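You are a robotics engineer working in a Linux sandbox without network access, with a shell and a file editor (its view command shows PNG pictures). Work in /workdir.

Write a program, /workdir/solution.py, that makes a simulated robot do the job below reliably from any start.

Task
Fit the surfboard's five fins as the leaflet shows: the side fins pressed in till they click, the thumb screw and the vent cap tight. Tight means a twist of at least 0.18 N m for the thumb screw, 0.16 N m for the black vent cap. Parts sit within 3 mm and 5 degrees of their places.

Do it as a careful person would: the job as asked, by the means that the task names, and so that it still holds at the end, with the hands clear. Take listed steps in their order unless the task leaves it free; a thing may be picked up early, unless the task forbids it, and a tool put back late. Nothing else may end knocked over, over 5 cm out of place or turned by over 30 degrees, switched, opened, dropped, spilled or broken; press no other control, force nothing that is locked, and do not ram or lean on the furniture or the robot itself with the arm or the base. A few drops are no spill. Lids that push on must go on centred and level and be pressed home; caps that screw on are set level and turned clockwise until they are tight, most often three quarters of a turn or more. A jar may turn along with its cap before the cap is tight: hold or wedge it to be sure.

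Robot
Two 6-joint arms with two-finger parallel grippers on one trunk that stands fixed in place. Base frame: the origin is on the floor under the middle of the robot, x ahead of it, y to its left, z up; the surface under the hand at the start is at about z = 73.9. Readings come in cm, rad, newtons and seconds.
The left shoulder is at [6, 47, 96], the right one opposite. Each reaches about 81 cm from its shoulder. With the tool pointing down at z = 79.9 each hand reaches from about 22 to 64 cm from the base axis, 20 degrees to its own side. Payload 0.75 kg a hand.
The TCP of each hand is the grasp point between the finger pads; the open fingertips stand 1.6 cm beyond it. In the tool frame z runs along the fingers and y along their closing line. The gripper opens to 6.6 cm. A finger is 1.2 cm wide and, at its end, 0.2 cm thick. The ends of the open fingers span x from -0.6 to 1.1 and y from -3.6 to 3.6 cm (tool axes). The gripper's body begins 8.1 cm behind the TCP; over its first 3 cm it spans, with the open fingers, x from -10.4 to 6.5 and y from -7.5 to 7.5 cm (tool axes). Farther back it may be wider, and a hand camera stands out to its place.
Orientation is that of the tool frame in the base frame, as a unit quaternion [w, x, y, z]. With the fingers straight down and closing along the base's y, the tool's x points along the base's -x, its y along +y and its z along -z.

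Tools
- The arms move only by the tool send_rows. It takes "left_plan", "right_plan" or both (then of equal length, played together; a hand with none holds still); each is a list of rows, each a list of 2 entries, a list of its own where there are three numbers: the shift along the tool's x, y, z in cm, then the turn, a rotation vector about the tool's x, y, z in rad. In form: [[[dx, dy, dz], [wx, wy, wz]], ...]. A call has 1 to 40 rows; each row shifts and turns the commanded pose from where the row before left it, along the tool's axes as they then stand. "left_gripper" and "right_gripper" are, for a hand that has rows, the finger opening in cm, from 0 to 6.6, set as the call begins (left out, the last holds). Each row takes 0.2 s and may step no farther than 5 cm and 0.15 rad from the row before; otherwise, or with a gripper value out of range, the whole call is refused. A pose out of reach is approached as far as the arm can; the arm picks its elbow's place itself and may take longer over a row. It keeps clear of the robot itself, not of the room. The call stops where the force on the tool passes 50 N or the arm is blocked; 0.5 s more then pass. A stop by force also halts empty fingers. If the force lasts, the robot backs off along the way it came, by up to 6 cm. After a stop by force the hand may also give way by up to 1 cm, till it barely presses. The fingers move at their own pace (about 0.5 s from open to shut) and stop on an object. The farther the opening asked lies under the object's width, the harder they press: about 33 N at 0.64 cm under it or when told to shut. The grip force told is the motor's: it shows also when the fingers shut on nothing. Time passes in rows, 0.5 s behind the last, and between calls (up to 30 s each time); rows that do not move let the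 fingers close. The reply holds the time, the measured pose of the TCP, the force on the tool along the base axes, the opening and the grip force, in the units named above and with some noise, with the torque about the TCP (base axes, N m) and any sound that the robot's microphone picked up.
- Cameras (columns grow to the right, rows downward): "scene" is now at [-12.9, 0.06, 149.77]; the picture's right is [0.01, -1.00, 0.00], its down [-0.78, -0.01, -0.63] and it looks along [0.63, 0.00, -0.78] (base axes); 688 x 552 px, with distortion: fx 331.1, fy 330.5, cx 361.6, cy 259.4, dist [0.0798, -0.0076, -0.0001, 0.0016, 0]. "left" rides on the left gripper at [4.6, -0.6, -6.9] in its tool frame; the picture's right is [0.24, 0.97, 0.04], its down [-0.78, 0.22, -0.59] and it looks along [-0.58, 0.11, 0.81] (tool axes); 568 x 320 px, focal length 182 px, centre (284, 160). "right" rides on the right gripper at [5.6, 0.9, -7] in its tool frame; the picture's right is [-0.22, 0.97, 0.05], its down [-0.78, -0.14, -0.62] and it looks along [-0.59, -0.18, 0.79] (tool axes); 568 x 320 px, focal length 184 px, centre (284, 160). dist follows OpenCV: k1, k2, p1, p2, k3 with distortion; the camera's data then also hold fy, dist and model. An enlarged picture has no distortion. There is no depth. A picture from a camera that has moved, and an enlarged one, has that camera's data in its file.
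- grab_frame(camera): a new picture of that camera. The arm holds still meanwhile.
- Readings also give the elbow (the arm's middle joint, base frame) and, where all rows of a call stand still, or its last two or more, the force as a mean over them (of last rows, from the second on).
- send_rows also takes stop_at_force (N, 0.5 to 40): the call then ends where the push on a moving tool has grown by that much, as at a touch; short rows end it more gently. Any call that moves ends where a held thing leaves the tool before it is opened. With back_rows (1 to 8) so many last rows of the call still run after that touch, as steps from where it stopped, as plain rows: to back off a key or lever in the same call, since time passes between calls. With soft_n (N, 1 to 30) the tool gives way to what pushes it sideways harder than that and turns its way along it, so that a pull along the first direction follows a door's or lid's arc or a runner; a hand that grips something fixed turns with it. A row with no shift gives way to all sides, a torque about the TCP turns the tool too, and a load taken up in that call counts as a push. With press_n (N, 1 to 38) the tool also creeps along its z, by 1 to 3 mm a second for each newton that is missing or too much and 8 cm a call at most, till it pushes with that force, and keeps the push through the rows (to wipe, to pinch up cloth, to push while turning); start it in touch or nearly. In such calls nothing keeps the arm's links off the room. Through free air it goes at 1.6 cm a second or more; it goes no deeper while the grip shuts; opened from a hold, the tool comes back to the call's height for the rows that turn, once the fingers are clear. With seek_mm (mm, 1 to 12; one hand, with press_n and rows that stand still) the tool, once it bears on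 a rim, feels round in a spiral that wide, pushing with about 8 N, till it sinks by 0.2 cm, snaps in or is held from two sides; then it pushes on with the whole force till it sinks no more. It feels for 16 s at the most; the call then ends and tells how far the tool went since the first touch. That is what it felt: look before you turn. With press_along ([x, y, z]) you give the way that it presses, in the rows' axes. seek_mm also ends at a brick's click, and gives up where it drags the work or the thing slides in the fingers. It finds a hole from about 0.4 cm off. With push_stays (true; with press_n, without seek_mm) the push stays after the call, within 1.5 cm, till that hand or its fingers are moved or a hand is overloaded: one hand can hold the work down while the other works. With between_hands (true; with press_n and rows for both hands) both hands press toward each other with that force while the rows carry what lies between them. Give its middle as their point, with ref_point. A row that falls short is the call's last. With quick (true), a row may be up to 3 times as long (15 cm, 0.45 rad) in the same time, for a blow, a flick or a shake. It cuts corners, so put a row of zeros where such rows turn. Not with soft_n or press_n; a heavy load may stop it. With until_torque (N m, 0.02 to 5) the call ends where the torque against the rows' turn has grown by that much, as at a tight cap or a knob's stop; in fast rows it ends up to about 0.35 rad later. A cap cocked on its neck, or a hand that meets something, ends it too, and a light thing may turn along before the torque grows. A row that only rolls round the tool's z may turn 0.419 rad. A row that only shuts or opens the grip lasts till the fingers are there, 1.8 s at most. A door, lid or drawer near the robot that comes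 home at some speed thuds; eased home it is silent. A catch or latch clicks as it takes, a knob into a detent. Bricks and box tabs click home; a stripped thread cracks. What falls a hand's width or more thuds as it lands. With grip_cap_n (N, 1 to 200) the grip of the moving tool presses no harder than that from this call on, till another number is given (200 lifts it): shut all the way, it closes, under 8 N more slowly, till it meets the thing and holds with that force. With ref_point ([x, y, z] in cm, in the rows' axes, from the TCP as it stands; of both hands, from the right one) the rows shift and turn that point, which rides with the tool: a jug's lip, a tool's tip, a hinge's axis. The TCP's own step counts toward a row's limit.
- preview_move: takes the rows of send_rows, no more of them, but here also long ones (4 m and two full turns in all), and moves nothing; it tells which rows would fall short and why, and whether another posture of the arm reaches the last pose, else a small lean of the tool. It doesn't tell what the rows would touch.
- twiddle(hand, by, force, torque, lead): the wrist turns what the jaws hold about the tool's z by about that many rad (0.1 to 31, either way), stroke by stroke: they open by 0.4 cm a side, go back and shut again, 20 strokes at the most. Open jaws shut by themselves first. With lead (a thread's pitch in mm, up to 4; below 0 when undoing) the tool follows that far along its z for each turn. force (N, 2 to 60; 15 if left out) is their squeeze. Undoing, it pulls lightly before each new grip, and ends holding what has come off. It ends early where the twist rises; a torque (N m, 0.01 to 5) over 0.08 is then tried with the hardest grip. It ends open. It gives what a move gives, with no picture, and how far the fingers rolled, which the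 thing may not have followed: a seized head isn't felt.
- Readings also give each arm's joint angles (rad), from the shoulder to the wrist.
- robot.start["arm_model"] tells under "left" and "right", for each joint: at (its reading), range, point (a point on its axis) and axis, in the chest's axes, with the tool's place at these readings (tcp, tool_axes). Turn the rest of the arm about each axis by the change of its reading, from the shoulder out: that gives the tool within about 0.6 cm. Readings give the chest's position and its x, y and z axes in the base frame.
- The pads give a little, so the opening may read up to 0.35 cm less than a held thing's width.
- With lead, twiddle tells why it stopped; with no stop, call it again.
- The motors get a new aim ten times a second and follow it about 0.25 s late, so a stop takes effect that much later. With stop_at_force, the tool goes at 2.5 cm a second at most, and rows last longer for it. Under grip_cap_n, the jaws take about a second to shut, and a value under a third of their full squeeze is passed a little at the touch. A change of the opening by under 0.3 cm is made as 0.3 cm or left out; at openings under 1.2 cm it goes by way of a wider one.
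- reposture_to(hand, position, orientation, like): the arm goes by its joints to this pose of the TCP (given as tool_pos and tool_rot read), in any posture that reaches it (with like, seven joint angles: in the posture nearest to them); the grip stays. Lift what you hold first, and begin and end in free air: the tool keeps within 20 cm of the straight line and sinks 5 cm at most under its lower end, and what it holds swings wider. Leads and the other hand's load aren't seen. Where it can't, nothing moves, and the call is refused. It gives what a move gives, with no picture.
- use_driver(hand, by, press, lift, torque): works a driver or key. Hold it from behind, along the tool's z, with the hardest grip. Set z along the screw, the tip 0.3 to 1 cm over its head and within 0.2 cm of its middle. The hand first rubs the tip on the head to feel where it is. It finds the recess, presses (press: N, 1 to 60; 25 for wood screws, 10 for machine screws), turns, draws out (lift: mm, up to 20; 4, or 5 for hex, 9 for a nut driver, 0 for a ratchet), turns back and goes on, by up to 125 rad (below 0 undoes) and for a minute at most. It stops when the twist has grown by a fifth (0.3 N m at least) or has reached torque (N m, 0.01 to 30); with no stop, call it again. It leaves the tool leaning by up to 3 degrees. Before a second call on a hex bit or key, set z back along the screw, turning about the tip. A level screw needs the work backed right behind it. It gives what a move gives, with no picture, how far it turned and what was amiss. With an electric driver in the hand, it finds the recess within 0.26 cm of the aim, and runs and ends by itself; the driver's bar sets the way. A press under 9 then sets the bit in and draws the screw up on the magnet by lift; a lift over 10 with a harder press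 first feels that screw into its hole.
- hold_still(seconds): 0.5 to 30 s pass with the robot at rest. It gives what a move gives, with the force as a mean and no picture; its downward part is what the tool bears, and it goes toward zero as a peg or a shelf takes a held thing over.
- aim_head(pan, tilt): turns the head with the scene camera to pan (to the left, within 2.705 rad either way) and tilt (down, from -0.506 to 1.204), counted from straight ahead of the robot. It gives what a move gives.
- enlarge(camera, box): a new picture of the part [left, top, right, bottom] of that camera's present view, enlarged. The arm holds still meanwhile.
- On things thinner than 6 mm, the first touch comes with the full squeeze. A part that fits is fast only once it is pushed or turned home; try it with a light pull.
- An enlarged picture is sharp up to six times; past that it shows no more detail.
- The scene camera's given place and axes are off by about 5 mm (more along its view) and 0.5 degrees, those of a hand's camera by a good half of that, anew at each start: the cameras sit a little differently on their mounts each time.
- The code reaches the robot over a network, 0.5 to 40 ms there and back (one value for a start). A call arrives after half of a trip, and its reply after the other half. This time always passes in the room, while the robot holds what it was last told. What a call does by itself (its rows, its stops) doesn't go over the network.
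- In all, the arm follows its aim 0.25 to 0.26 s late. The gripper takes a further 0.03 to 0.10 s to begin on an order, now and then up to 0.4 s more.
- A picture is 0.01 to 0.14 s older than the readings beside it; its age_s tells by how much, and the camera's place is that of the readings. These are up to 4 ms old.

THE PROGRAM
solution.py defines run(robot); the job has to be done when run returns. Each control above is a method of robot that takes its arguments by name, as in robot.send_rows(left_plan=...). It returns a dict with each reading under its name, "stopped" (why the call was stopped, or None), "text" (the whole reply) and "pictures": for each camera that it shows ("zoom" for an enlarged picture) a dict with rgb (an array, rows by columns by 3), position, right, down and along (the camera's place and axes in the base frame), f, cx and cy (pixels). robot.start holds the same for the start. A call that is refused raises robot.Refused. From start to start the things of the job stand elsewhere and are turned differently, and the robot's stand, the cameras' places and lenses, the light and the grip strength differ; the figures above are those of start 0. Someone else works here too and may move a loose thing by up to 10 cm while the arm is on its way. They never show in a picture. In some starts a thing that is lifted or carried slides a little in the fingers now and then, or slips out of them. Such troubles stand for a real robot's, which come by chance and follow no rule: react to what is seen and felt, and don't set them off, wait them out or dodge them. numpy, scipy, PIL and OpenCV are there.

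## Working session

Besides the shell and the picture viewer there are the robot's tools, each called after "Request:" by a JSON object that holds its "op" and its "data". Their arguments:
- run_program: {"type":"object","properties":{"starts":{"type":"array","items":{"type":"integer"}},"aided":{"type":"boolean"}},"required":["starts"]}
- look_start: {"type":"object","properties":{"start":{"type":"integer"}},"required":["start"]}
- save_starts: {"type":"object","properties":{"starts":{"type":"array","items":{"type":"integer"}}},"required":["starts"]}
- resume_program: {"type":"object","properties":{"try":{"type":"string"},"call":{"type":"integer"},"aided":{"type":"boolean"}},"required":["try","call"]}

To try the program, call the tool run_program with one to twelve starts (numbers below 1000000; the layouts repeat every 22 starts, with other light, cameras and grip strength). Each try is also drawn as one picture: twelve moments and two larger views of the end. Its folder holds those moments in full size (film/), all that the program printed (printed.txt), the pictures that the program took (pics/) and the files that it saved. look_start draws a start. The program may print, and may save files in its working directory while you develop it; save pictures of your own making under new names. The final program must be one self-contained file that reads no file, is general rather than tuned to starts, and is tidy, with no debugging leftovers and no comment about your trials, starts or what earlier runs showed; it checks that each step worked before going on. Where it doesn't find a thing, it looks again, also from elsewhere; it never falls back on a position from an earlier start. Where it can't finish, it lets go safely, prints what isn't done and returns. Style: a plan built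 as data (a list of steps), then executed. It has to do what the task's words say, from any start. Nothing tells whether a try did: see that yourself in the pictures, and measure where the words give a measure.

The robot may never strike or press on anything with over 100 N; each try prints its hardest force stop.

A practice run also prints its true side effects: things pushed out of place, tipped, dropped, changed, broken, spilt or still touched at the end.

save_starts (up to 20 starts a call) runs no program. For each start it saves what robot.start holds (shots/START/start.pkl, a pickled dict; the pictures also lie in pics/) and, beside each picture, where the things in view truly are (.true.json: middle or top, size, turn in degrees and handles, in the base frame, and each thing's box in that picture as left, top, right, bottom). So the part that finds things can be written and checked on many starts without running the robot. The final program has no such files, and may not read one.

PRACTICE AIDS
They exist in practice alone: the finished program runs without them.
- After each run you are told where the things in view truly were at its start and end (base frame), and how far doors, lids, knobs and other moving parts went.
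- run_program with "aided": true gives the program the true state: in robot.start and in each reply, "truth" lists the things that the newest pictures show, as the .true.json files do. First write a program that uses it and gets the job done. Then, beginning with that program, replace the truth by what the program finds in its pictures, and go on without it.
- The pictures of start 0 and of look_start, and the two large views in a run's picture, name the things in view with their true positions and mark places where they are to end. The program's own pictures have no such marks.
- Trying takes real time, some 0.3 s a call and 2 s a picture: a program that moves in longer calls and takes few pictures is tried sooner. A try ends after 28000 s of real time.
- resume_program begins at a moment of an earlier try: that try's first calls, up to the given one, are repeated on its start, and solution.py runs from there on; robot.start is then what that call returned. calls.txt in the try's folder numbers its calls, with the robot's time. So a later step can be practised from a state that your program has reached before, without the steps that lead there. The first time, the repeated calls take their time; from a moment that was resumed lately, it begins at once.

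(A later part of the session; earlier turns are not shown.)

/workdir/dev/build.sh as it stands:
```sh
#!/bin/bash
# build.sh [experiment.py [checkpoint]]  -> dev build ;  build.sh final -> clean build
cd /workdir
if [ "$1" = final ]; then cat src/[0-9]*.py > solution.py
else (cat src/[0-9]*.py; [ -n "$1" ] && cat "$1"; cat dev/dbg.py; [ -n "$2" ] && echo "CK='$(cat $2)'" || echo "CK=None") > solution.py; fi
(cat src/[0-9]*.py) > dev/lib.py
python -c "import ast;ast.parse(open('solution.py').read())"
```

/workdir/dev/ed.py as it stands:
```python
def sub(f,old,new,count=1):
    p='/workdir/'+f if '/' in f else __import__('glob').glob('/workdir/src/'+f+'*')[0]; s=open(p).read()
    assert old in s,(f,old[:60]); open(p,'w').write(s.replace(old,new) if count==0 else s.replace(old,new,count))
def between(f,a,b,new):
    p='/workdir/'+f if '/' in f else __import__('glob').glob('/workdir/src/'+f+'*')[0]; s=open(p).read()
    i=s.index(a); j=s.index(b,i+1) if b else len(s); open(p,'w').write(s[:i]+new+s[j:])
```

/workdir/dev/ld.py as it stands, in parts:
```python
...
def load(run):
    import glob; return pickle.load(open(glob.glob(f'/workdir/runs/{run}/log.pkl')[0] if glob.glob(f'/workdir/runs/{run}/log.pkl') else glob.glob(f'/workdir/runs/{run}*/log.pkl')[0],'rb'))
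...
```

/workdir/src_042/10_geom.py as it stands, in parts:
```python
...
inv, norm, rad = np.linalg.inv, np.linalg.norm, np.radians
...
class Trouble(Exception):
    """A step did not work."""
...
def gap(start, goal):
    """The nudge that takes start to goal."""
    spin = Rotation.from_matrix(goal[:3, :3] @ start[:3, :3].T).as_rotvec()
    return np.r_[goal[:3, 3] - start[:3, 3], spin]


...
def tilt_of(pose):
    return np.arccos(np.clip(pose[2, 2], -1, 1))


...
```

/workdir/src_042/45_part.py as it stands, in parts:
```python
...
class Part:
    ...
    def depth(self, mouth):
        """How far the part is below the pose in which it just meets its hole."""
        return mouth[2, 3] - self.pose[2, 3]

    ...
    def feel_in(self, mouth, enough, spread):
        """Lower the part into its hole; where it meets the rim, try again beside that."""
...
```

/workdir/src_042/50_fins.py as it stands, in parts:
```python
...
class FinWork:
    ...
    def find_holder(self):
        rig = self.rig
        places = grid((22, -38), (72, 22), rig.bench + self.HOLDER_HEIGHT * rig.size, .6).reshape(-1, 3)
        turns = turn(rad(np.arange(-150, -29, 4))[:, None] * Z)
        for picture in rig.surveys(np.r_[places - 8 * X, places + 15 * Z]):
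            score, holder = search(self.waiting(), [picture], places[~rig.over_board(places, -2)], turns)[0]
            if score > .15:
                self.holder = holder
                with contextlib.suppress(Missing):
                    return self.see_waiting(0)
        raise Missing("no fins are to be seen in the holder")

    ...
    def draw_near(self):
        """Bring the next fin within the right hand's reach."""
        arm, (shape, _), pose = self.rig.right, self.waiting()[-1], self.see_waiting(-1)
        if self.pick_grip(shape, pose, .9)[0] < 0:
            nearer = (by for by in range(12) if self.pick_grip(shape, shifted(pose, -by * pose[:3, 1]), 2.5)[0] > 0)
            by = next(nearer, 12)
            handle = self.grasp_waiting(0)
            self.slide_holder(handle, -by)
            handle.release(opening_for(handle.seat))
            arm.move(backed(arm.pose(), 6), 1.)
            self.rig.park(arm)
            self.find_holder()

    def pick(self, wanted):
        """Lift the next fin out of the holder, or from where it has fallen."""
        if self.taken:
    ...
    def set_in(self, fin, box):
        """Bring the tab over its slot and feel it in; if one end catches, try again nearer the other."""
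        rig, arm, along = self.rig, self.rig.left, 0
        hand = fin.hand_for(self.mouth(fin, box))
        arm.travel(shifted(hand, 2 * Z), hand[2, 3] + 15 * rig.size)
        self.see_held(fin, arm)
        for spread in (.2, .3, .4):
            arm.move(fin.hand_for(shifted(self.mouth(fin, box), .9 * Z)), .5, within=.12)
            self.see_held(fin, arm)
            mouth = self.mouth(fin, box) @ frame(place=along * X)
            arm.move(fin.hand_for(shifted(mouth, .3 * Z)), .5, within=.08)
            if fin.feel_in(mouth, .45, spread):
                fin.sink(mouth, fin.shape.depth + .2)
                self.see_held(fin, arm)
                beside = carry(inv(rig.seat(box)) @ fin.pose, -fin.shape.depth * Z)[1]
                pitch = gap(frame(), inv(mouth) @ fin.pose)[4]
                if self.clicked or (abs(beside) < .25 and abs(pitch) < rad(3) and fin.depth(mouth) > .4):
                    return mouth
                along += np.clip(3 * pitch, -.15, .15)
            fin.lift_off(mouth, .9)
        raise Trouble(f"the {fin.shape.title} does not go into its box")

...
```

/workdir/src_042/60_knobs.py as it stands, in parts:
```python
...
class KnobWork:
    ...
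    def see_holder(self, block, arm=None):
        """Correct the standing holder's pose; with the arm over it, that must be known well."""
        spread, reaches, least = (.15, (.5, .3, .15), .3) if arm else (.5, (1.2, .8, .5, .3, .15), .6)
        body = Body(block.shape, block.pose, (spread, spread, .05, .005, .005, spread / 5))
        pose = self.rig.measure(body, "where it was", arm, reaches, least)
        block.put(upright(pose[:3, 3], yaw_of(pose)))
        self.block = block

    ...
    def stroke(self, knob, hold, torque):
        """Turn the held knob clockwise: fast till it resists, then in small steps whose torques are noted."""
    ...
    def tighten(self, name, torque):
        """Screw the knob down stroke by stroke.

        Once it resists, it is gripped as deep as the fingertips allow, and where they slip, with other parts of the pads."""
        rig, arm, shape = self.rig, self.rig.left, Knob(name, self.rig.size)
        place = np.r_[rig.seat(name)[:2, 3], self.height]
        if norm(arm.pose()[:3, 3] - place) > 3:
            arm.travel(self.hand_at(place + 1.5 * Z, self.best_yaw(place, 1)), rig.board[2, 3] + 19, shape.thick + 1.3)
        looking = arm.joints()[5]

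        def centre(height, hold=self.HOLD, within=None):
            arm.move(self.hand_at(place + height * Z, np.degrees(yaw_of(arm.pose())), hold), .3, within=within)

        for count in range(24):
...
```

```bash
cd /workdir && awk '/STEP.*set the far front/,/STEP.*press the far front/' runs/043_start103/out.txt | cut -c1-170
```

```text
STEP #860 set the far front fin in
take #875 orange right [-4.44 -0.14 8.84][179.9 55.1 180. ] 0.53
drawn 0.00
held #882 orange slid [ 0.17 -0.07 0. ][0.2 0.1 0.2] local [ 0.11 0.1 -0.02] 1 [0.83 0.61] [0.83 0.61]
held #887 orange slid [ 0. -0.06 0.02][ 0.1 -0.1 0.2] local [0.09 0.09 0.02] 1 [0.74 0.75] [0.74 0.75]
take #889 orange left [-2.95 0.01 4.47][ -0.4 -35. -179.8] 0.55
held #897 orange slid [-0.06 -0. 0.03][ 0.1 -1. -0.2] local None 1 [0.87] [0.87]
held #906 orange slid [-0.06 -0.02 -0.02][-0. 0.1 -0.3] local None 1 [0.85] [0.85]
#917 f 0 [-0.07 -0.12 -0.4 ][-0.1 0.1 0.1] F [12 0 -1]
#918 f 0 [-0.05 -0.12 -0.44][-0.1 0.1 0.1] F [-5 0 3]
#919 f 2.50 [ 0.07 -0.13 -0.48][-0.5 -0. 0.2] F [2 0 9]
sink orange True 0.48
#920 f 0 [ 0.03 -0.11 -0.44][-0.2 -0. 0. ] F [ 2 0 -2]
#921 f 2.50 [ 0.03 -0.11 -0.44][-0.4 -0.1 0.1] F [4 0 3]
#922 f 5.00 [ 0.03 -0.11 -0.49][-0.4 -0.1 0.1] F [-4 1 7]
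sink orange False 0.49
held #924 orange slid [ 0.19 0.04 -0.1 ][ 0.4 -0.4 0.4] local None 41 [0.7] [0.72]
held #936 orange slid [-0.18 -0.04 0.06][-0.3 -0.2 -0.5] local None 1 [0.88] [0.88]
#951 f 0 [ 0.07 -0.06 -0.04][-0.6 -0.2 0.2] F [3 1 7]
#952 f 0 [ 0.07 -0.06 -0.05][-0.1 -0.1 0.3] F [-9 -1 0]
#953 f 2.50 [ 0.1 -0.1 -0.05][-0.4 -0.3 0.3] F [ 4 1 10]
sink orange False 0.05
#954 f 0 [-0.09 -0.1 0.06][-0.1 0.3 -0.1] F [-5 0 -2]
#961 f 0 [-0.03 0.03] [ 0.09 -0.05 -0.07][-0.6 -0.2 0.5] F [ 4 2 10]
sink orange False 0.07
#962 f 0 [-0.03 0.03] [-0.05 -0.1 0.18][-0.2 -0. 0.1] F [-9 0 -1]
#964 f 0 [ 0.01 -0.09] [ 0.06 -0.09 -0.01][-0.2 -0. 0.1] F [-9 0 -1]
#965 f 0 [ 0.01 -0.09] [ 0.14 -0.11 0.01][-0. -0.5 0.2] F [10 0 1]
#966 f 2.50 [ 0.01 -0.09] [-0.02 -0.03 -0.48][ 0.2 0.2 -0. ] F [0 0 0]
sink orange True 0.48
#967 f 0 [-0.01 -0.04 -0.5 ][-0.2 0.1 -0. ] F [5 0 1]
#968 f 2.50 [-0.04 -0.09 -0.49][-0.2 -0. 0.1] F [9 1 3]
#969 f 5.00 [ 0.04 -0.03 -0.56][-0.4 0. 0.2] F [-7 0 8]
sink orange False 0.56
held #971 orange slid [ 0.21 0.04 -0.16][ 0.4 -0.6 0.5] local None 41 [0.67] [0.7]
held #979 orange slid [-0.23 -0.03 0.09][-0.3 -0.1 -0.5] local None 1 [0.86] [0.86]
#988 f 0 [ 0.1 -0.03 0.35][ 0.2 -0.4 -0.3] F [8 0 0]
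#989 f 2.50 [-0.08 0.01 -0.27][0.2 0.2 0.1] F [11 0 0]
#990 f 2.50 [ 0.02 0.05 -0.57][0.1 0.1 0.1] F [-8 0 4]
sink orange True 0.57
#991 f 0 [-0.03 -0.01 -0.52][ 0. -0. 0.] F [9 0 1]
#992 f 2.50 [ 0.07 -0.04 -0.56][-0.3 -0.2 0.2] F [ 2 1 10]
sink orange False 0.56
held #994 orange slid [ 0.2 0.04 -0.14][ 0.4 -0.4 0.4] local None 41 [0.66] [0.68]
TROUBLE #998 the orange fin does not go into its box ['insert', 'g', 'set_in']
held #1008 orange slid [-0.23 -0.03 0.1 ][-0.2 0.2 -0.3] local None 1 [0.87] [0.87]
held #1015 orange slid [ 0.04 -0.03 -0.1 ][-0.2 -0.6 -0.4] local None 1 [0.88] [0.88]
#1030 f 0 [-0.11 -0.04 -0.4 ][-0.2 0.2 -0. ] F [12 1 0]
#1031 f 2.50 [-0.05 0.02 -0.46][-0.1 0.2 0.1] F [-10 1 5]
sink orange True 0.46
#1032 f 0 [-0.01 0.02 -0.45][-0. 0.3 0.1] F [-10 0 2]
#1033 f 2.50 [-0.01 -0.01 -0.42][-0.2 0.1 0.1] F [-2 0 1]
#1034 f 5.00 [ 0. -0.02 -0.46][-0.2 0.1 0.2] F [-7 1 8]
sink orange False 0.46
held #1036 orange slid [ 0.15 0.04 -0.16][ 0.3 -1.3 0.4] local None 41 [0.65] [0.68]
held #1048 orange slid [-0.1 -0.02 0.05][-0.1 0.5 -0.3] local None 1 [0.86] [0.86]
#1063 f 0 [ 0.02 0.02 -0.54][-0.3 0.2 0.1] F [1 0 7]
sink orange True 0.54
#1064 f 0 [ 0.02 -0.02 -0.5 ][-0.3 -0.2 0.1] F [8 0 4]
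#1065 f 2.50 [ 0.02 -0.04 -0.54][-0.4 -0.2 0.1] F [ 0 1 12]
sink orange False 0.54
held #1067 orange slid [-0. 0.01 -0.05][ 0.1 -0.6 0.1] local None 41 [0.65] [0.65]
in far front tilt 13.50
#1070 f 5 [ 0.13 0.11 -0.5 ][-0.1 -0.4 0.1] F [-6 -1 12]
STEP #1077 press the far front fin till it clicks
```

```bash
cd /workdir/dev && cat q5.py; for d in ../runs/04[23]_*; do grep -B1 "TROUBLE.*slipped" $d/out.txt | cut -c1-150 | sed "s|^|${d##*/} |"; done
```

```text
import glob,re,pickle,numpy as np
for d in sorted(glob.glob('/workdir/runs/0[23]*_start*')):
    try: t=open(d+'/out.txt').read()
    except: continue
    if d.split('/')[-1][:3] in('035','038','034'): continue
    for m in re.finditer(r"#(\d+) send_rows \['stopped in row (\d+) \((\w+) hand\): the held thing",t):
        n=int(m.group(1)); tk=re.findall(r'^take #(\d+) (\w+)',t[:m.start()],re.M); st=re.findall(r'^STEP #\d+ (.*)',t[:m.start()],re.M)
        L=pickle.load(open(d+'/log.pkl','rb'))['log']; s=m.group(3); 
        print(d.split('/')[-1],tk[-1:],st[-1:] and st[-1][:14],s,n,'row',m.group(2),'/',len(L[n-1][1][s+'_plan']),'z',tk and L[int(tk[-1][0])-1][2][s+'_tool_pos'][2],L[n-1][2][s+'_tool_pos'][2],'DONE' in t)
V=[[float(x) for x in re.findall(r'-?\d+\.\d*',l)[:6]] for d in glob.glob('/workdir/runs/03[679]_*') for l in open(d+'/out.txt') if 'holder slid' in l]
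print(len(V),np.percentile(V,[0,5,50,95,100],axis=0).round(2))
042_start80 #176 send_rows ['stopped in row 8 (right hand): the held thing left the tool; the commanded pose is now the measured one']
042_start80 TROUBLE #176 something has slipped out of the right hand ['fetch_holder', 'move_holder', 'move', 'follow', 'drive']
042_start80 --
042_start80 #738 send_rows ['stopped in row 6 (right hand): the held thing left the tool; the commanded pose is now the measured one']
042_start80 TROUBLE #738 something has slipped out of the right hand ['return_holder', 'move_holder', 'travel', 'move', 'follow', 'drive']
042_start92 #207 send_rows ['stopped in row 11 (left hand): the held thing left the tool; the commanded pose is now the measured one']
042_start92 TROUBLE #207 something has slipped out of the left hand ['insert', 'pick', 'move', 'follow', 'drive']
043_start105 #688 send_rows ['stopped in row 13 (right hand): the held thing left the tool; the commanded pose is now the measured one']
043_start105 TROUBLE #688 something has slipped out of the right hand ['return_holder', 'move_holder', 'travel', 'move', 'follow', 'drive']
043_start107 #770 send_rows ['stopped in row 8 (right hand): the held thing left the tool; the commanded pose is now the measured one']
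043_start107 TROUBLE #770 something has slipped out of the right hand ['return_holder', 'move_holder', 'travel', 'move', 'follow', 'drive']
```

```bash
cd /workdir/dev && cat q4.py; cat dbg.py | head -90; grep -h "^in " ../runs/04[23]_*/out.txt | awk '$NF>0.1{print $2,$3,$NF}' | sort | tr '\n' ';'
```

```text
import glob,re,sys
for d in sorted(sum((glob.glob('/workdir/runs/%s_start*'%a) for a in sys.argv[1:]),[])):
    o=d.split('/')[-1].replace('_start','_')
    for s in open(d+'/out.txt').read().split('STEP')[1:]:
        if 'fin in' not in s.split('\n')[0]: continue
        v=re.findall(r'^sink \w+ (\w+) (\S+)',s,re.M); t=re.findall(r'tilt (\S+)',s)
        o+=' | '+' '.join(('+' if a=='True' else '')+str(round(100*float(b))) for a,b in v[:9])+('..%d'%len(v) if len(v)>9 else '')+(' t%.0f'%float(t[0]) if t and float(t[0])>0 else '')
    print(o)


# ================= development only
import pickle as _pk, time as _time, os as _os, traceback as _tb
np.set_printoptions(precision=2, suppress=True, linewidth=250)
_out = None
def dbg(*a):
    global _out
    if _out is None: _out = open('out.txt', 'w')
    print(' '.join(' '.join(('%.2f' % x) if isinstance(x, float) else str(x) for x in a).split()), file=_out, flush=True)
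def g6(v): return str(np.asarray(v[:3])) + str(np.degrees(v[3:]).round(1))
def p6(M): return str(M[:3, 3]) + str(Rotation.from_matrix(M[:3, :3]).as_euler('ZYX', True).round(1))
class Spy:
    def __init__(s, robot):
        s._r = robot; s.start = robot.start; s.Refused = robot.Refused; s.n = 0; s.truth = robot.start.get('truth'); s.log = []
    def __getattr__(s, name):
        def call(**kw):
            r = getattr(s._r, name)(**kw); s.n += 1
            if r.get('truth') is not None: s.truth = r['truth']
            k = dict(r); k['pictures'] = {c: {a: (cv2.imencode('.jpg', b, [cv2.IMWRITE_JPEG_QUALITY, 97, cv2.IMWRITE_JPEG_SAMPLING_FACTOR, cv2.IMWRITE_JPEG_SAMPLING_FACTOR_444])[1] if a == 'rgb' else b) for a, b in p.items()} for c, p in r.get('pictures', {}).items()}
            s.log.append((name, kw, k))
            if name not in ('grab_frame', 'enlarge'):
                extra = [l for l in r['text'].split('\n') if not l.startswith(('left_', 'right_', 'chest', 'head', 'clock', 'left joints', 'right joints'))]
                if extra: dbg('   #%d' % s.n, name, extra)
            return r
        return call
SPY = None
_fit = fit_outlines
_fits = []
def fit_outlines(pictures, bodies, reaches, camera_spread=None):
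    before = [p.pose for p in pictures]; start = [b.pose for b in bodies]
    cams = _fit(pictures, bodies, reaches, camera_spread)
    if SPY: _fits.append(dict(n=SPY.n, pics=[(p.n, p.camera, b, p.pose) for p, b in zip(pictures, before)], reaches=reaches, cs=camera_spread,
        bodies=[(type(b.shape).__name__, getattr(b.shape, 'name', '')+'!'*getattr(b.shape,'seated',0), getattr(b.shape, 'size', None), s0, b.pose, b.spread, dict(b.seen)) for b, s0 in zip(bodies, start)]))
    return cams
_pi = Picture.__init__
def _pinit(s, camera, data): _pi(s, camera, data); s.n = SPY.n if SPY else 0
Picture.__init__ = _pinit
_bi = Boxes.__init__
def _binit(s, size): _bi(s, size); s.size = size
Boxes.__init__ = _binit
def st(arm, tag=''):
    dbg('#%d' % SPY.n, tag, arm.side[0], arm.pose()[:3, 3], 'lead', (arm.lead * 1e3).round().astype(int), 'F', arm.reading('contact_force'), 'T', arm.reading('ft_torque'), 'w', arm.reading('width'), arm.reading('finger_force'))
def tr(name):
    return [(t['centre'], t.get('yaw'), t.get('tilt'), t['foot_top_z']) for t in (SPY.truth or []) if name in t['name']]
_run = run
def run(robot):
    global SPY
    SPY = Spy(robot)
    try: _run(SPY)
    except Exception: dbg(_tb.format_exc()); print(_tb.format_exc().strip().split(chr(10))[-1])
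    finally:
        dbg('cpu', _time.process_time()); _pk.dump(dict(start=robot.start, log=SPY.log, fits=_fits), open('log.pkl', 'wb'))
def show_cal(r,full=False):
    dbg('size',round(r.size,4)*100,'board',p6(r.board),'bench',r.bench,'head',r.errors[5:11])
    for s,a in r.arms.items(): dbg(s,'off',np.degrees(a.offset),'flex',np.degrees(a.flex),'eye',g6(gap(r.told_eyes[s],a.eye)))
    res=[]
    for camera,joints,pose,w in r.sightings:
        arm=r.arms.get(camera); e=arm.forward(joints+arm.hidden(joints))@arm.eye if arm else r.head
        m=gap(e,r.board@frame(pose[:3,:3],pose[:3,3]*r.size)); res.append('%s%.1f'%(camera[0],norm(w@m)))
    dbg('res',*res)
import io as _io, base64 as _b64, zlib as _zl
class _P(_pk.Pickler):
    def persistent_id(s, o):
        if isinstance(o, Spy): return 'SPY'
        if isinstance(o, type) and globals().get(o.__name__) is o and o.__module__ == __name__: return o.__name__
        if isinstance(o, np.ndarray) and o.ndim == 3 and o.size > 1e5: return 'NONE'
class _U(_pk.Unpickler):
    def persistent_load(s, k): return None if k == 'NONE' else globals()[k]
def ck(tag, *objs):
    f = _io.BytesIO(); _P(f).dump((SPY.n + SPY.base, objs)); open('ck_%d_%s.bin' % (SPY.n + SPY.base, tag.replace(' ', '_')), 'wb').write(_b64.b64encode(_zl.compress(f.getvalue())))
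def restore():
    SPY.base, objs = _U(_io.BytesIO(_zl.decompress(_b64.b64decode(CK)))).load(); return objs
Spy.base = 0
far front 1.00;far front 12.50;far front 13.50;far front 13.50;far front 3.00;far front 3.00;far front 3.00;far front 4.00;far front 4.00;far front 5.00;far front 7.00;far front 8.50;far front 9.00;far front 9.50;far rear 0.50;far rear 0.50;far rear 2.00;far rear 4.50;far rear 5.50;far rear 6.00;
```

```bash
cd /workdir && awk '/STEP.*set the far front/,/GAVE/' runs/039_start81/out.txt | cut -c1-170 | head -40; echo; awk '/STEP.*set the far front/,/STEP.*near front/' runs/042_start81/out.txt | cut -c1-170 | tail -32
```

```text
drawn 0.00
held #882 orange slid [ 0.09 -0.08 -0.06][ 0.4 -0. -0. ] local [0.15 0.01 0.08] 1 [0.83 0.75] [0.83 0.75]
held #887 orange slid [-0.03 -0.04 0.04][ 0.3 -0.2 -0.2] local [0.17 0.1 0.07] 1 [0.72 0.67] [0.72 0.67]
take #889 orange left [-2.48 0.04 4.69][ 0.1 -29.7 179.8] 0.55
held #897 orange slid [-0.01 -0.01 0.08][-0. -0.7 -0.2] local None 1 [0.88] [0.88]
held #905 orange slid [-0.04 -0. 0.01][ 0. -0.1 -0.1] local None 1 [0.84] [0.84]
#915 f 0 [-0.08 -0.07 0.1 ][-0. 0.2 -0.4] F [12 -1 -1]
#916 f 0 [-0.12 -0.09 -0.04][-0. 0.2 -0.3] F [12 0 -1]
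#917 f 0 [-0.11 -0.08 -0.05][-0. 0.2 -0.3] F [ 7 0 -1]
#918 f 2.50 [-0.02 -0.03 -0.23][-0.1 -0. -0. ] F [ 4 -2 -1]
#919 f 2.50 [-0.02 -0.01 -0.53][-0.1 0.2 -0.1] F [-7 -1 3]
sink orange True 0.53
#920 f 0 [-0.04 -0.02 -0.18][-0.1 0.1 -0. ] F [-2 0 -1]
#921 f 2.50 [ 0.03 -0.02 -0.53][-0. 0.2 0.1] F [-6 0 2]
#922 f 2.50 [ 0.01 -0.05 -0.48][-0.1 0.1 0. ] F [ 3 -2 -2]
#923 f 5.00 [-0.02 -0.08 -0.49][-0.2 -0. 0.1] F [ 8 -1 4]
sink orange False 0.49
held #925 orange slid [-0.01 0.02 -0.07][ 0.3 -0.2 0.1] local None 41 [0.62] [0.63]
in far front tilt 13.50
#928 f 5 [ 0.16 0.07 -0.53][ 0.1 -0.3 -0.2] F [-6 1 5]
STEP #933 press the far front fin till it clicks
final far front [0.03 0. 0.2 ][0.2 0.3 0.3] False
top 0 [ 0. -0. 0.56] [2.7, -2.3, 1.7]
top 0 [-0. -0. 0.15] [3.0, -1.2, -1.5]
top 1 [ 0.02 -0.01 0.11] [8.0, -2.7, 2.0]
top 2 [ 0.1 -0.05 0.04] [2.9, -1.2, 10.2]
top 5 [ 0.03 -0.04 0.05] [-2.6, 0.9, 8.6]
top 10 [ 0.03 -0.04 -0.01] [-3.8, 0.5, 13.4]
#951 send_rows ['heard: snap']
top 15 [ 0.03 -0.05 -0.13] [1.7, -0.7, 21.6]
final far front [0.02 0. 0.06][0.2 0.3 0.3] True
STEP #956 set the near front fin in
```

```bash
cd /workdir && grep -n -m1 -B22 -A3 TROUBLE runs/039_start81/out.txt | cut -c1-150; cd dev; python q4.py 042 043 | cut -c1-200
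```

```text
27-#115 f 0 [-0.02 0.02] [0.13 0.1 0.41][ 0.2 -0.1 0.2] F [ 3 -1 -2]
28-#117 f 0 [ 0. -0.06] [ 0.13 -0. 0.18][-0.2 0. 0.3] F [-2 1 0]
29-#118 f 0 [ 0. -0.06] [-0.02 -0.01 -0.16][ 0.4 0.1 -0.1] F [-2 0 1]
30-#119 f 0 [ 0. -0.06] [ 0.04 -0.14 -0.23][-0. 0.1 0.1] F [ 0 -1 1]
31-#120 f 2.50 [ 0. -0.06] [ 0.01 -0.07 -0.66][0. 0.1 0.1] F [ 0 -1 1]
32-sink red True 0.66
33-#121 f 0 [-0.06 -0.07 -1.04][0. 0.3 0.2] F [-4 1 0]
34-#122 f 0 [-0.02 -0.06 -1.16][0. 0.3 0.1] F [ 0 -1 1]
35-#123 f 0 [-0.02 -0.06 -1.16][0. 0.3 0.1] F [-1 -1 1]
36-#124 f 2.50 [-0.06 -0.06 -1.51][-0.1 0. 0. ] F [1 0 2]
37-#125 f 2.50 [-0.01 -0.06 -1.54][-0.3 0.1 0.2] F [-4 1 5]
38-#126 f 5.00 [-0. -0.07 -1.55][-0.3 0.1 0.2] F [-2 2 10]
39-sink red False 1.55
40-held #127 red slid [-0.02 -0.02 0.01][-0.1 -0.3 -0.2] local None 41 [0.59] [0.59]
41-in centre tilt 0.00
42-#130 f 5 [ 0.01 -0.04 -1.49][-0.1 0.2 0.4] F [0 1 6]
43-STEP #134 seat the red centre fin
44-final centre [0.02 0.01 0.03][0. 0.1 0.4] False
45-STEP #137 bring the screw holder within reach
46-plan 1.35 [-0.84 0.21 0.23][ 180. 40. -173.] [ 7.72 -7.72 2.32]
47-take #159 screw holder right [-0.47 -0.11 0.7 ][ 174. -39.7 -170.7] 4.88
48-#160 send_rows ['stopped in row 7 (right hand): the held thing left the tool; the commanded pose is now the measured one']
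49:TROUBLE #160 something has slipped out of the right hand ['fetch_holder', 'move_holder', 'move', 'follow', 'drive']
50-plan 1.60 [-0.84 0. -0.09][180. 40. 180.] [ 9.17 -7.24 2.32]
51-take #188 screw holder right [-0.62 -0.07 0.42][179.9 -40.3 179.9] 4.75
52-held #194 screw holder slid [0. 0.02 0.04][0.2 0.3 0.1] local [-0.02 -0.04 -0.05] 41 [0.57 0.55] [0.59 0.54]
042_72 | +57 169 | +47 134 | +68 120 | +109 135 t3 | +48 133
042_80 | +71 157 | +46 124 | +65 120 | +65 133 | 4 +56 124
042_81 | +60 159 | -16 -14 +53 51 t6 | +52 119 | +53 49 t14 | +62 123
042_83 | +71 156 | +52 132 | +65 120 | +78 120 t4 | +47 134
042_88 | +59 152 | +52 118 | +84 122 | +46 118 | +66 114
042_89 | +65 157 | +51 132 | +56 122 | +61 130 | +49 127
042_91 | +60 160 | +46 123 t4 | +62 123 | +48 48 t12 | +52 127
042_92 | +69 161 | +88 130 | +66 124 | +50 96 t5 | +58 133
042_93 | +59 148 | +103 128 | 0 1 19 1 +58 125 | +64 130 | +53 126
042_94 | +58 167 | +61 152 | +46 129 | +105 145 t3 | +59 147
042_95 | +59 158 | +59 138 | +69 135 | +47 136 t3 | +64 140
042_96 | +49 164 | +72 129 | +51 140 | 1 +64 68 t8 | +45 141
043_100 | +52 150 | +64 123 | +59 117 | +67 124 | +78 136
043_101 | -5 +46 148 | +70 116 | +52 114 | -19 +85 103 | +54 127
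043_102 | +94 152 | +48 124 | +56 113 | +95 134 | +52 121
043_103 | +60 157 | +50 89 t6 | +63 119 | +48 49 5 7 +48 56 +57 56 +46..12 t14 | +79 121
043_104 | +88 160 | +78 129 | +69 143 | +65 144 | +46 136
043_105 | +46 160 | +76 139 | +63 117 | +78 105 t4 | +52 124
043_106 | +52 167 | +55 130 | +70 141 | +78 132 | +69 137
043_107 | +46 154 | +45 133 | +60 135 | +104 135 t1 | +52 137
043_108 | +74 155 | +64 99 t0 | +52 126 | +49 65 t7 | +62 128
043_97 | +71 159 | +47 130 | +54 132 | +95 135 | +52 131
043_98 | +76 162 | +121 126 t0 | +64 125 | +58 61 t9 | +63 131
043_99 | +62 155 | +47 106 t2 | +58 119 | +49 60 t10 | +68 124
```

```bash
cd /workdir/dev && cat > q6.py <<'E'
import glob,re,sys,pickle,numpy as np
for d in sorted(sum((glob.glob('/workdir/runs/%s_start*'%a) for a in sys.argv[1:]),[])):
    t=open(d+'/out.txt').read(); F=pickle.load(open(d+'/log.pkl','rb'))['fits']
    S=[(int(n),s) for n,s in re.findall(r'^STEP #(\d+) (.*)',t,re.M)]
    o=d.split('/')[-1]
    for (a,s),(b,_) in zip(S,S[1:]):
        f=[f for f in F if a<f['n']<=b and f['bodies'][0][0]=='Block']
        if f: o+=' | '+' '.join('/'.join('%d'%(100*v) for v in x['bodies'][0][6].values()) for x in f if len(x['pics'])==1)
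    print(o[:200])
E
python q6.py 042 043; cat ../src/30_picture.py ../src/35_board.py
```

```text
042_start72 | 92 91 | 92 | 95 | 97 94
042_start80 | 95 95 91 | 91 | 86 | 88 93 93
042_start81 | 95 92 | 92 | 95 | 97 98
042_start83 | 97 90 | 92 | 94 | 97 93
042_start88 | 94 93 | 94 | 95 | 95 95
042_start89 | 84 92 | 93 | 96 | 100 88
042_start91 | 97 93 | 93 | 95 | 99 97
042_start92 | 88 90 | 91 89 | 93 | 98 88
042_start93 | 69 93 | 93 | 96 | 100 78
042_start94 | 95 90 | 90 | 91 | 94 96
042_start95 | 87 90 | 91 | 95 | 99 90
042_start96 | 97 91 | 91 | 93 | 97 96
043_start100 | 75 95 92 | 92 | 93 | 96 93
043_start101 | 98 94 | 95 | 96 | 100 95
043_start102 | 95 88 | 90 | 91 | 95 91
043_start103 | 96 92 | 92 | 95 | 98 96
043_start104 | 90 91 | 90 | 90 | 100 92
043_start105 | 86 89 | 89 | 95 | 98 82 87
043_start106 | 90 95 | 94 | 96 | 97 91
043_start107 | 97 97 88 | 90 | 94 | 99 97 97
043_start108 | 91 89 | 90 | 94 | 100 92
043_start97 | 83 91 | 89 | 95 | 100 90
043_start98 | 97 94 | 94 | 96 | 98 98
043_start99 | 97 89 | 89 | 95 | 99 96
# ---------------------------------------------------------------- pictures

class Picture:
    """A picture and its camera; pose is the camera's, as told at first and corrected later."""

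    def __init__(self, camera, data):
        self.camera, self.rgb = camera, np.array(data["rgb"], np.float32, order="C")
        left, _, right = np.linalg.svd(np.array([data["right"], data["down"], data["along"]]).T)
        self.told = self.pose = frame(left @ right, data["position"])
        self.focal = np.array([data["f"], data.get("fy", data["f"])])
        self.centre = np.array([data["cx"], data["cy"]]) - .5
        self.dist = data.get("dist")
        self.size = np.array(self.rgb.shape[1::-1])

    def pixels(self, seen):
        """Pixels of points given in the camera's frame."""
        flat = seen[..., :2] / np.maximum(seen[..., 2:], .05)
        if self.dist is not None:
            k1, k2, p1, p2, k3 = self.dist
            square = np.minimum((flat ** 2).sum(-1, keepdims=True), 3)
            flat = (flat * (1 + square * (k1 + square * (k2 + square * k3))
                            + 2 * (flat @ [p2, p1])[..., None]) + square * [p2, p1])
        return flat * self.focal + self.centre

    def project(self, points):
        return self.pixels((points - self.pose[:3, 3]) @ self.pose[:3, :3])

    def rays(self, pixels):
        flat = (pixels - self.centre) / self.focal
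        return unit(np.concatenate([flat, np.ones_like(flat[..., :1])], -1) @ self.pose[:3, :3].T)

    def slopes(self, points):
        """How the points' pixels change as the points move: n by 2 by 3."""
        steps = self.project(points[:, None] + .01 * np.eye(3)) - self.project(points)[:, None]
        return steps.transpose(0, 2, 1) / .01

    def box_round(self, points, most=6.):
        """The box to enlarge so that it shows the points."""
        pixels = np.clip(self.project(points), 0, self.size)
        low, high = pixels.min(0), pixels.max(0)
        half = self.size / 2 * np.clip(((high - low) / self.size).max(), 1 / most, .98)
        middle = np.clip((low + high) / 2, half, self.size - half - 1)
        return [int(value) for value in (*(middle - half), *(middle + half))]

    def hide(self, points):
        """Blank what the hull of the points covers."""
        seen = carry(inv(self.pose), points)
        pixels = self.pixels(seen[seen[:, 2] > .5]).round().astype(np.int32)
        if len(pixels) > 2:
            cv2.fillConvexPoly(self.rgb, cv2.convexHull(pixels), (np.nan,) * 3)


def sample(image, pixels):
    """The image's values at the pixels; not a number outside it."""
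    flat = np.clip(pixels.reshape(-1, 2), -9, 9999).astype(np.float32)
    block = np.resize(flat, (len(flat) // 1024 + 1, 1024, 2))
    values = cv2.remap(image, block, None, cv2.INTER_LINEAR, borderValue=(np.nan,) * 4)
    return values.reshape(-1, *image.shape[2:])[:len(flat)].reshape(pixels.shape[:-1] + image.shape[2:])


def blurred(image, sigma):
    return cv2.GaussianBlur(image.astype(np.float32), (0, 0), sigma)


def find_edges(picture, points, normals, reach, fitting):
    """Seek each outline point's edge across the outline, up to reach cm away.

    fitting(inside, outside) rates the colours on both sides from 0 to 1. Gives which points
    have an edge, the edges' pixels and the directions sought in."""
    slopes, starts = picture.slopes(points), picture.project(points)
    sight = points - picture.pose[:3, 3]
    along = unit(np.einsum("nij,nj->ni", slopes, np.cross(sight, normals)))
    across = along[:, ::-1] * [1, -1]
    per_cm = np.einsum("ni,nij,nj->n", across, slopes, normals)
    across *= np.sign(per_cm)[:, None]
    span = np.clip(reach * picture.focal[0] / norm(sight, axis=1), 2, 70)
    steps = np.arange(-np.ceil(span.max()) - 5, np.ceil(span.max()) + 5.1, .5)
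    lines = starts[:, None] + steps[:, None] * across[:, None]
    before, middle, after = (sample(picture.rgb, lines + k * along[:, None]) for k in (-1, 0, 1))
    colours, lengthwise = (before + middle + after) / 3, after - before
    inside, outside = colours[:, 2:-14], colours[:, 14:-2]
    change = np.nan_to_num(norm(colours[:, 10:-6] - colours[:, 6:-10], axis=2))
    aslant = norm(lengthwise[:, 9:-7] + lengthwise[:, 7:-9], axis=2) / 2 > .6 * change + 3
    peak = (change >= np.roll(change, 1, 1)) & (change >= np.roll(change, -1, 1)) & ~aslant
    near = np.maximum(1 - .6 * (steps[8:-8] / span[:, None]) ** 2, 0) * (abs(steps[8:-8]) <= span[:, None])
    fit = np.nan_to_num(fitting(inside, outside))
    score = peak * (fit > .3) * (change > 8) * fit * np.sqrt(change) * near
    rows, best = np.arange(len(points)), score.argmax(1)
    window = colours[rows[:, None], best[:, None] + np.arange(3, 14)]
    first, jump = window[:, :2].mean(1), window[:, -2:].mean(1) - window[:, :2].mean(1)
    share = np.einsum("nkc,nc->nk", window[:, 2:-2] - first[:, None], jump) / ((jump ** 2).sum(1) + 1)[:, None]
    fine = 1.75 - np.clip(share, -.2, 1.2).sum(1) / 2
    found = (score[rows, best] > 0) & (abs(fine) < 1.2) & (sight @ picture.pose[:3, 2] > .5)
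    return found, starts + (steps[best + 8] + fine)[:, None] * across, across


class Body:
    """Something whose pose is fitted, expected near a pose with a spread (cm and rad) on its axes."""

    def __init__(self, shape, pose, spread=None):
        self.shape, self.pose, self.expected = shape, pose, pose
        self.spread = None if spread is None else np.repeat(spread, 6 // len(spread))
        self.seen, self.doubt = {}, None


def fit_outlines(pictures, bodies, reaches, camera_spread=None):
    """Move the free bodies, and the cameras named in camera_spread, till outlines lie on edges.

    Each body's seen then holds, by camera, the share of its outline that lies on an edge, and
    doubt its pose's covariance. Gives the free cameras as bodies."""
    cameras = {p.camera: Body(None, p.pose, camera_spread[p.camera])
               for p in pictures if p.camera in (camera_spread or {})}
    free = [body for body in (*bodies, *cameras.values()) if body.spread is not None]
    column = {body: slice(6 * k, 6 * k + 6) for k, body in enumerate(free)}
    pairs = [(p, body) for p, body in itertools.product(pictures, bodies) if body in column or p.camera in cameras]
    prior = np.zeros((6 * len(free),) * 2)
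    for body in free:
        axes = np.kron(np.eye(2), body.expected[:3, :3])
        prior[column[body], column[body]] = axes @ np.diag(body.spread ** -2.) @ axes.T
    for reach in reaches:
        matches = []
        for picture, body in pairs:
            points, normals = body.shape.outline(carry(inv(body.pose), picture.pose[:3, 3]))
            found, edges, across = find_edges(picture, carry(body.pose, points), normals @ body.pose[:3, :3].T,
                                              reach, body.shape.fitting)
            matches.append((picture, body, points[found], edges[found], across[found], len(points)))
        for attempt in range(5):
            normal = prior.copy()
            pull = prior @ np.concatenate([gap(body.pose, body.expected) for body in free])
            for body in bodies:
                body.seen = {}
            for picture, body, points, edges, across, count in matches:
                places = carry(body.pose, points)
                slope = np.einsum("ni,nij->nj", across, picture.slopes(places))
                miss = ((edges - picture.project(places)) * across).sum(1)
                per_cm = picture.focal[0] / norm(places - picture.pose[:3, 3], axis=1)
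                noise = np.hypot(.4, body.shape.ROUGH * per_cm)
                tolerance = np.maximum(noise, reach * per_cm * .5 * .7 ** attempt)
                weight = .15 / noise ** 2 / (1 + (miss / tolerance / 1.5) ** 2) ** 2
                slopes = np.zeros((len(points), len(prior)))
                for mover, sign in ((body, 1), (cameras.get(picture.camera), -1)):
                    if mover in column:
                        slopes[:, column[mover]] = sign * np.c_[slope, np.cross(places - mover.pose[:3, 3], slope)]
                normal += slopes.T @ (slopes * weight[:, None])
                pull += slopes.T @ (miss * weight)
                share = (abs(miss) < 2.5 * noise).sum() / count
                body.seen[picture.camera] = max(share, body.seen.get(picture.camera, 0))
            doubt = inv(normal)
            for body in free:
                body.pose = nudged(body.pose, (doubt @ pull)[column[body]])
                body.doubt = doubt[column[body], column[body]]
            for picture in pictures:
                if picture.camera in cameras:
                    picture.pose = cameras[picture.camera].pose
    return cameras


# ---------------------------------------------------------------- the things' shapes
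# Measures are in cm at size 1. A thing's x points to the board's tail and its z up.

class Boxes:
    """The black boxes in the board's face; the origin is the middle of the centre fin's."""

    ROUGH = .01
    HEIGHT = 9.2        # of the face over the bench
    PLACES = {"centre": (0, 0, 12.8, 2.27), "screw": (-10, 0, 2.27, 1.97), "vent": (-23.5, 0, 2.76, 2.46),
              "far rear": (-4.5, 11.2, 6.45, 2.02), "near rear": (-4.5, -11.2, 6.45, 2.02),
              "far front": (-17.5, 15, 8.47, 2.02), "near front": (-17.5, -15, 8.47, 2.02)}
    HALF_WIDTHS = [(-90, 25), (-28, 22), (-10, 19), (0, 16), (7, 13), (12.8, 10)]

    def __init__(self, size):
        points, normals = [], []
        for (x, y, length, width), sign in itertools.product(self.PLACES.values(), (1, -1)):
            for t in np.linspace(.3 - length / 2, length / 2 - .3, int(length / .35)):
                points.append((x + t, y + sign * width / 2, 0))
                normals.append(sign * Y)
            for t in np.array([-.8, -.6, -.4, .4, .6, .8]) * width / 2:
                points.append((x + sign * length / 2, y + t, 0))
                normals.append(sign * X)
        self.points, self.normals = size * np.array(points), np.array(normals)

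    def outline(self, eye):
        along = np.cross(Z, self.normals)
        normals = unit(np.cross(self.points - eye, along))
        return self.points, normals * np.sign((normals * self.normals).sum(1))[:, None]

    @staticmethod
    def fitting(inside, outside):
        face = np.percentile(np.nan_to_num(outside[..., 1]), 85)
        return 1. * ((outside[..., 1] > np.maximum(1.4 * inside[..., 1] + 15, .55 * face))
                     & (outside[..., 1] > .95 * outside[..., 0]) & (inside[..., 0] < 1.4 * inside[..., 2] + 12))

    def contrast(self, picture, poses):
        """How well the boxes show, for each of the board's poses in the camera's frame."""
        green = blurred(picture.rgb[..., 1], 1.2)
        sides = [sample(green, picture.pixels((self.points[::3] + k * self.normals[::3])
                                              @ poses[:, :3, :3].transpose(0, 2, 1) + poses[:, None, :3, 3]))
                 for k in (-.6, .6, -2.9)]
        return np.nan_to_num(np.minimum(sides[1], sides[2]) - sides[0]).clip(-10, 80).mean(1)
```

```bash
cd /workdir/dev && python - <<'E'
from ed import *
sub('50',"""            if fin.feel_in(mouth, .45, spread):
""","""            enough = .45 - tilt_of(mouth) / 2       # a leaning tab wedges early
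            if fin.feel_in(mouth, enough, spread):
""")
sub('50',"fin.depth(mouth) > .4):","fin.depth(mouth) > enough - .07):")
sub('60',"""        with contextlib.suppress(Missing):
            self.see_holder(block)
""","""        self.find_holder()
        if norm(gap(self.block.pose, goal)[:3]) > 1.8:
            raise Trouble("the screw holder does not stand where it should")
""")
sub('60','''        """Screw the knob down stroke by stroke.

        Once it resists, it is gripped as deep as the fingertips allow, and where they slip, with other parts of the pads."""
''','''        """Screw the knob down stroke by stroke.

        Once it resists, it is gripped as deep as the fingertips allow; if it stays short of
        tight for long, every other stroke takes it with another part of the pads."""
''')
E
cd .. && dev/build.sh dev/e5.py && awk 'length>125{print FILENAME": "FNR": "length}' src/*.py
```

```text
src/50_fins.py: 220: 128
src/50_fins.py: 233: 127
```

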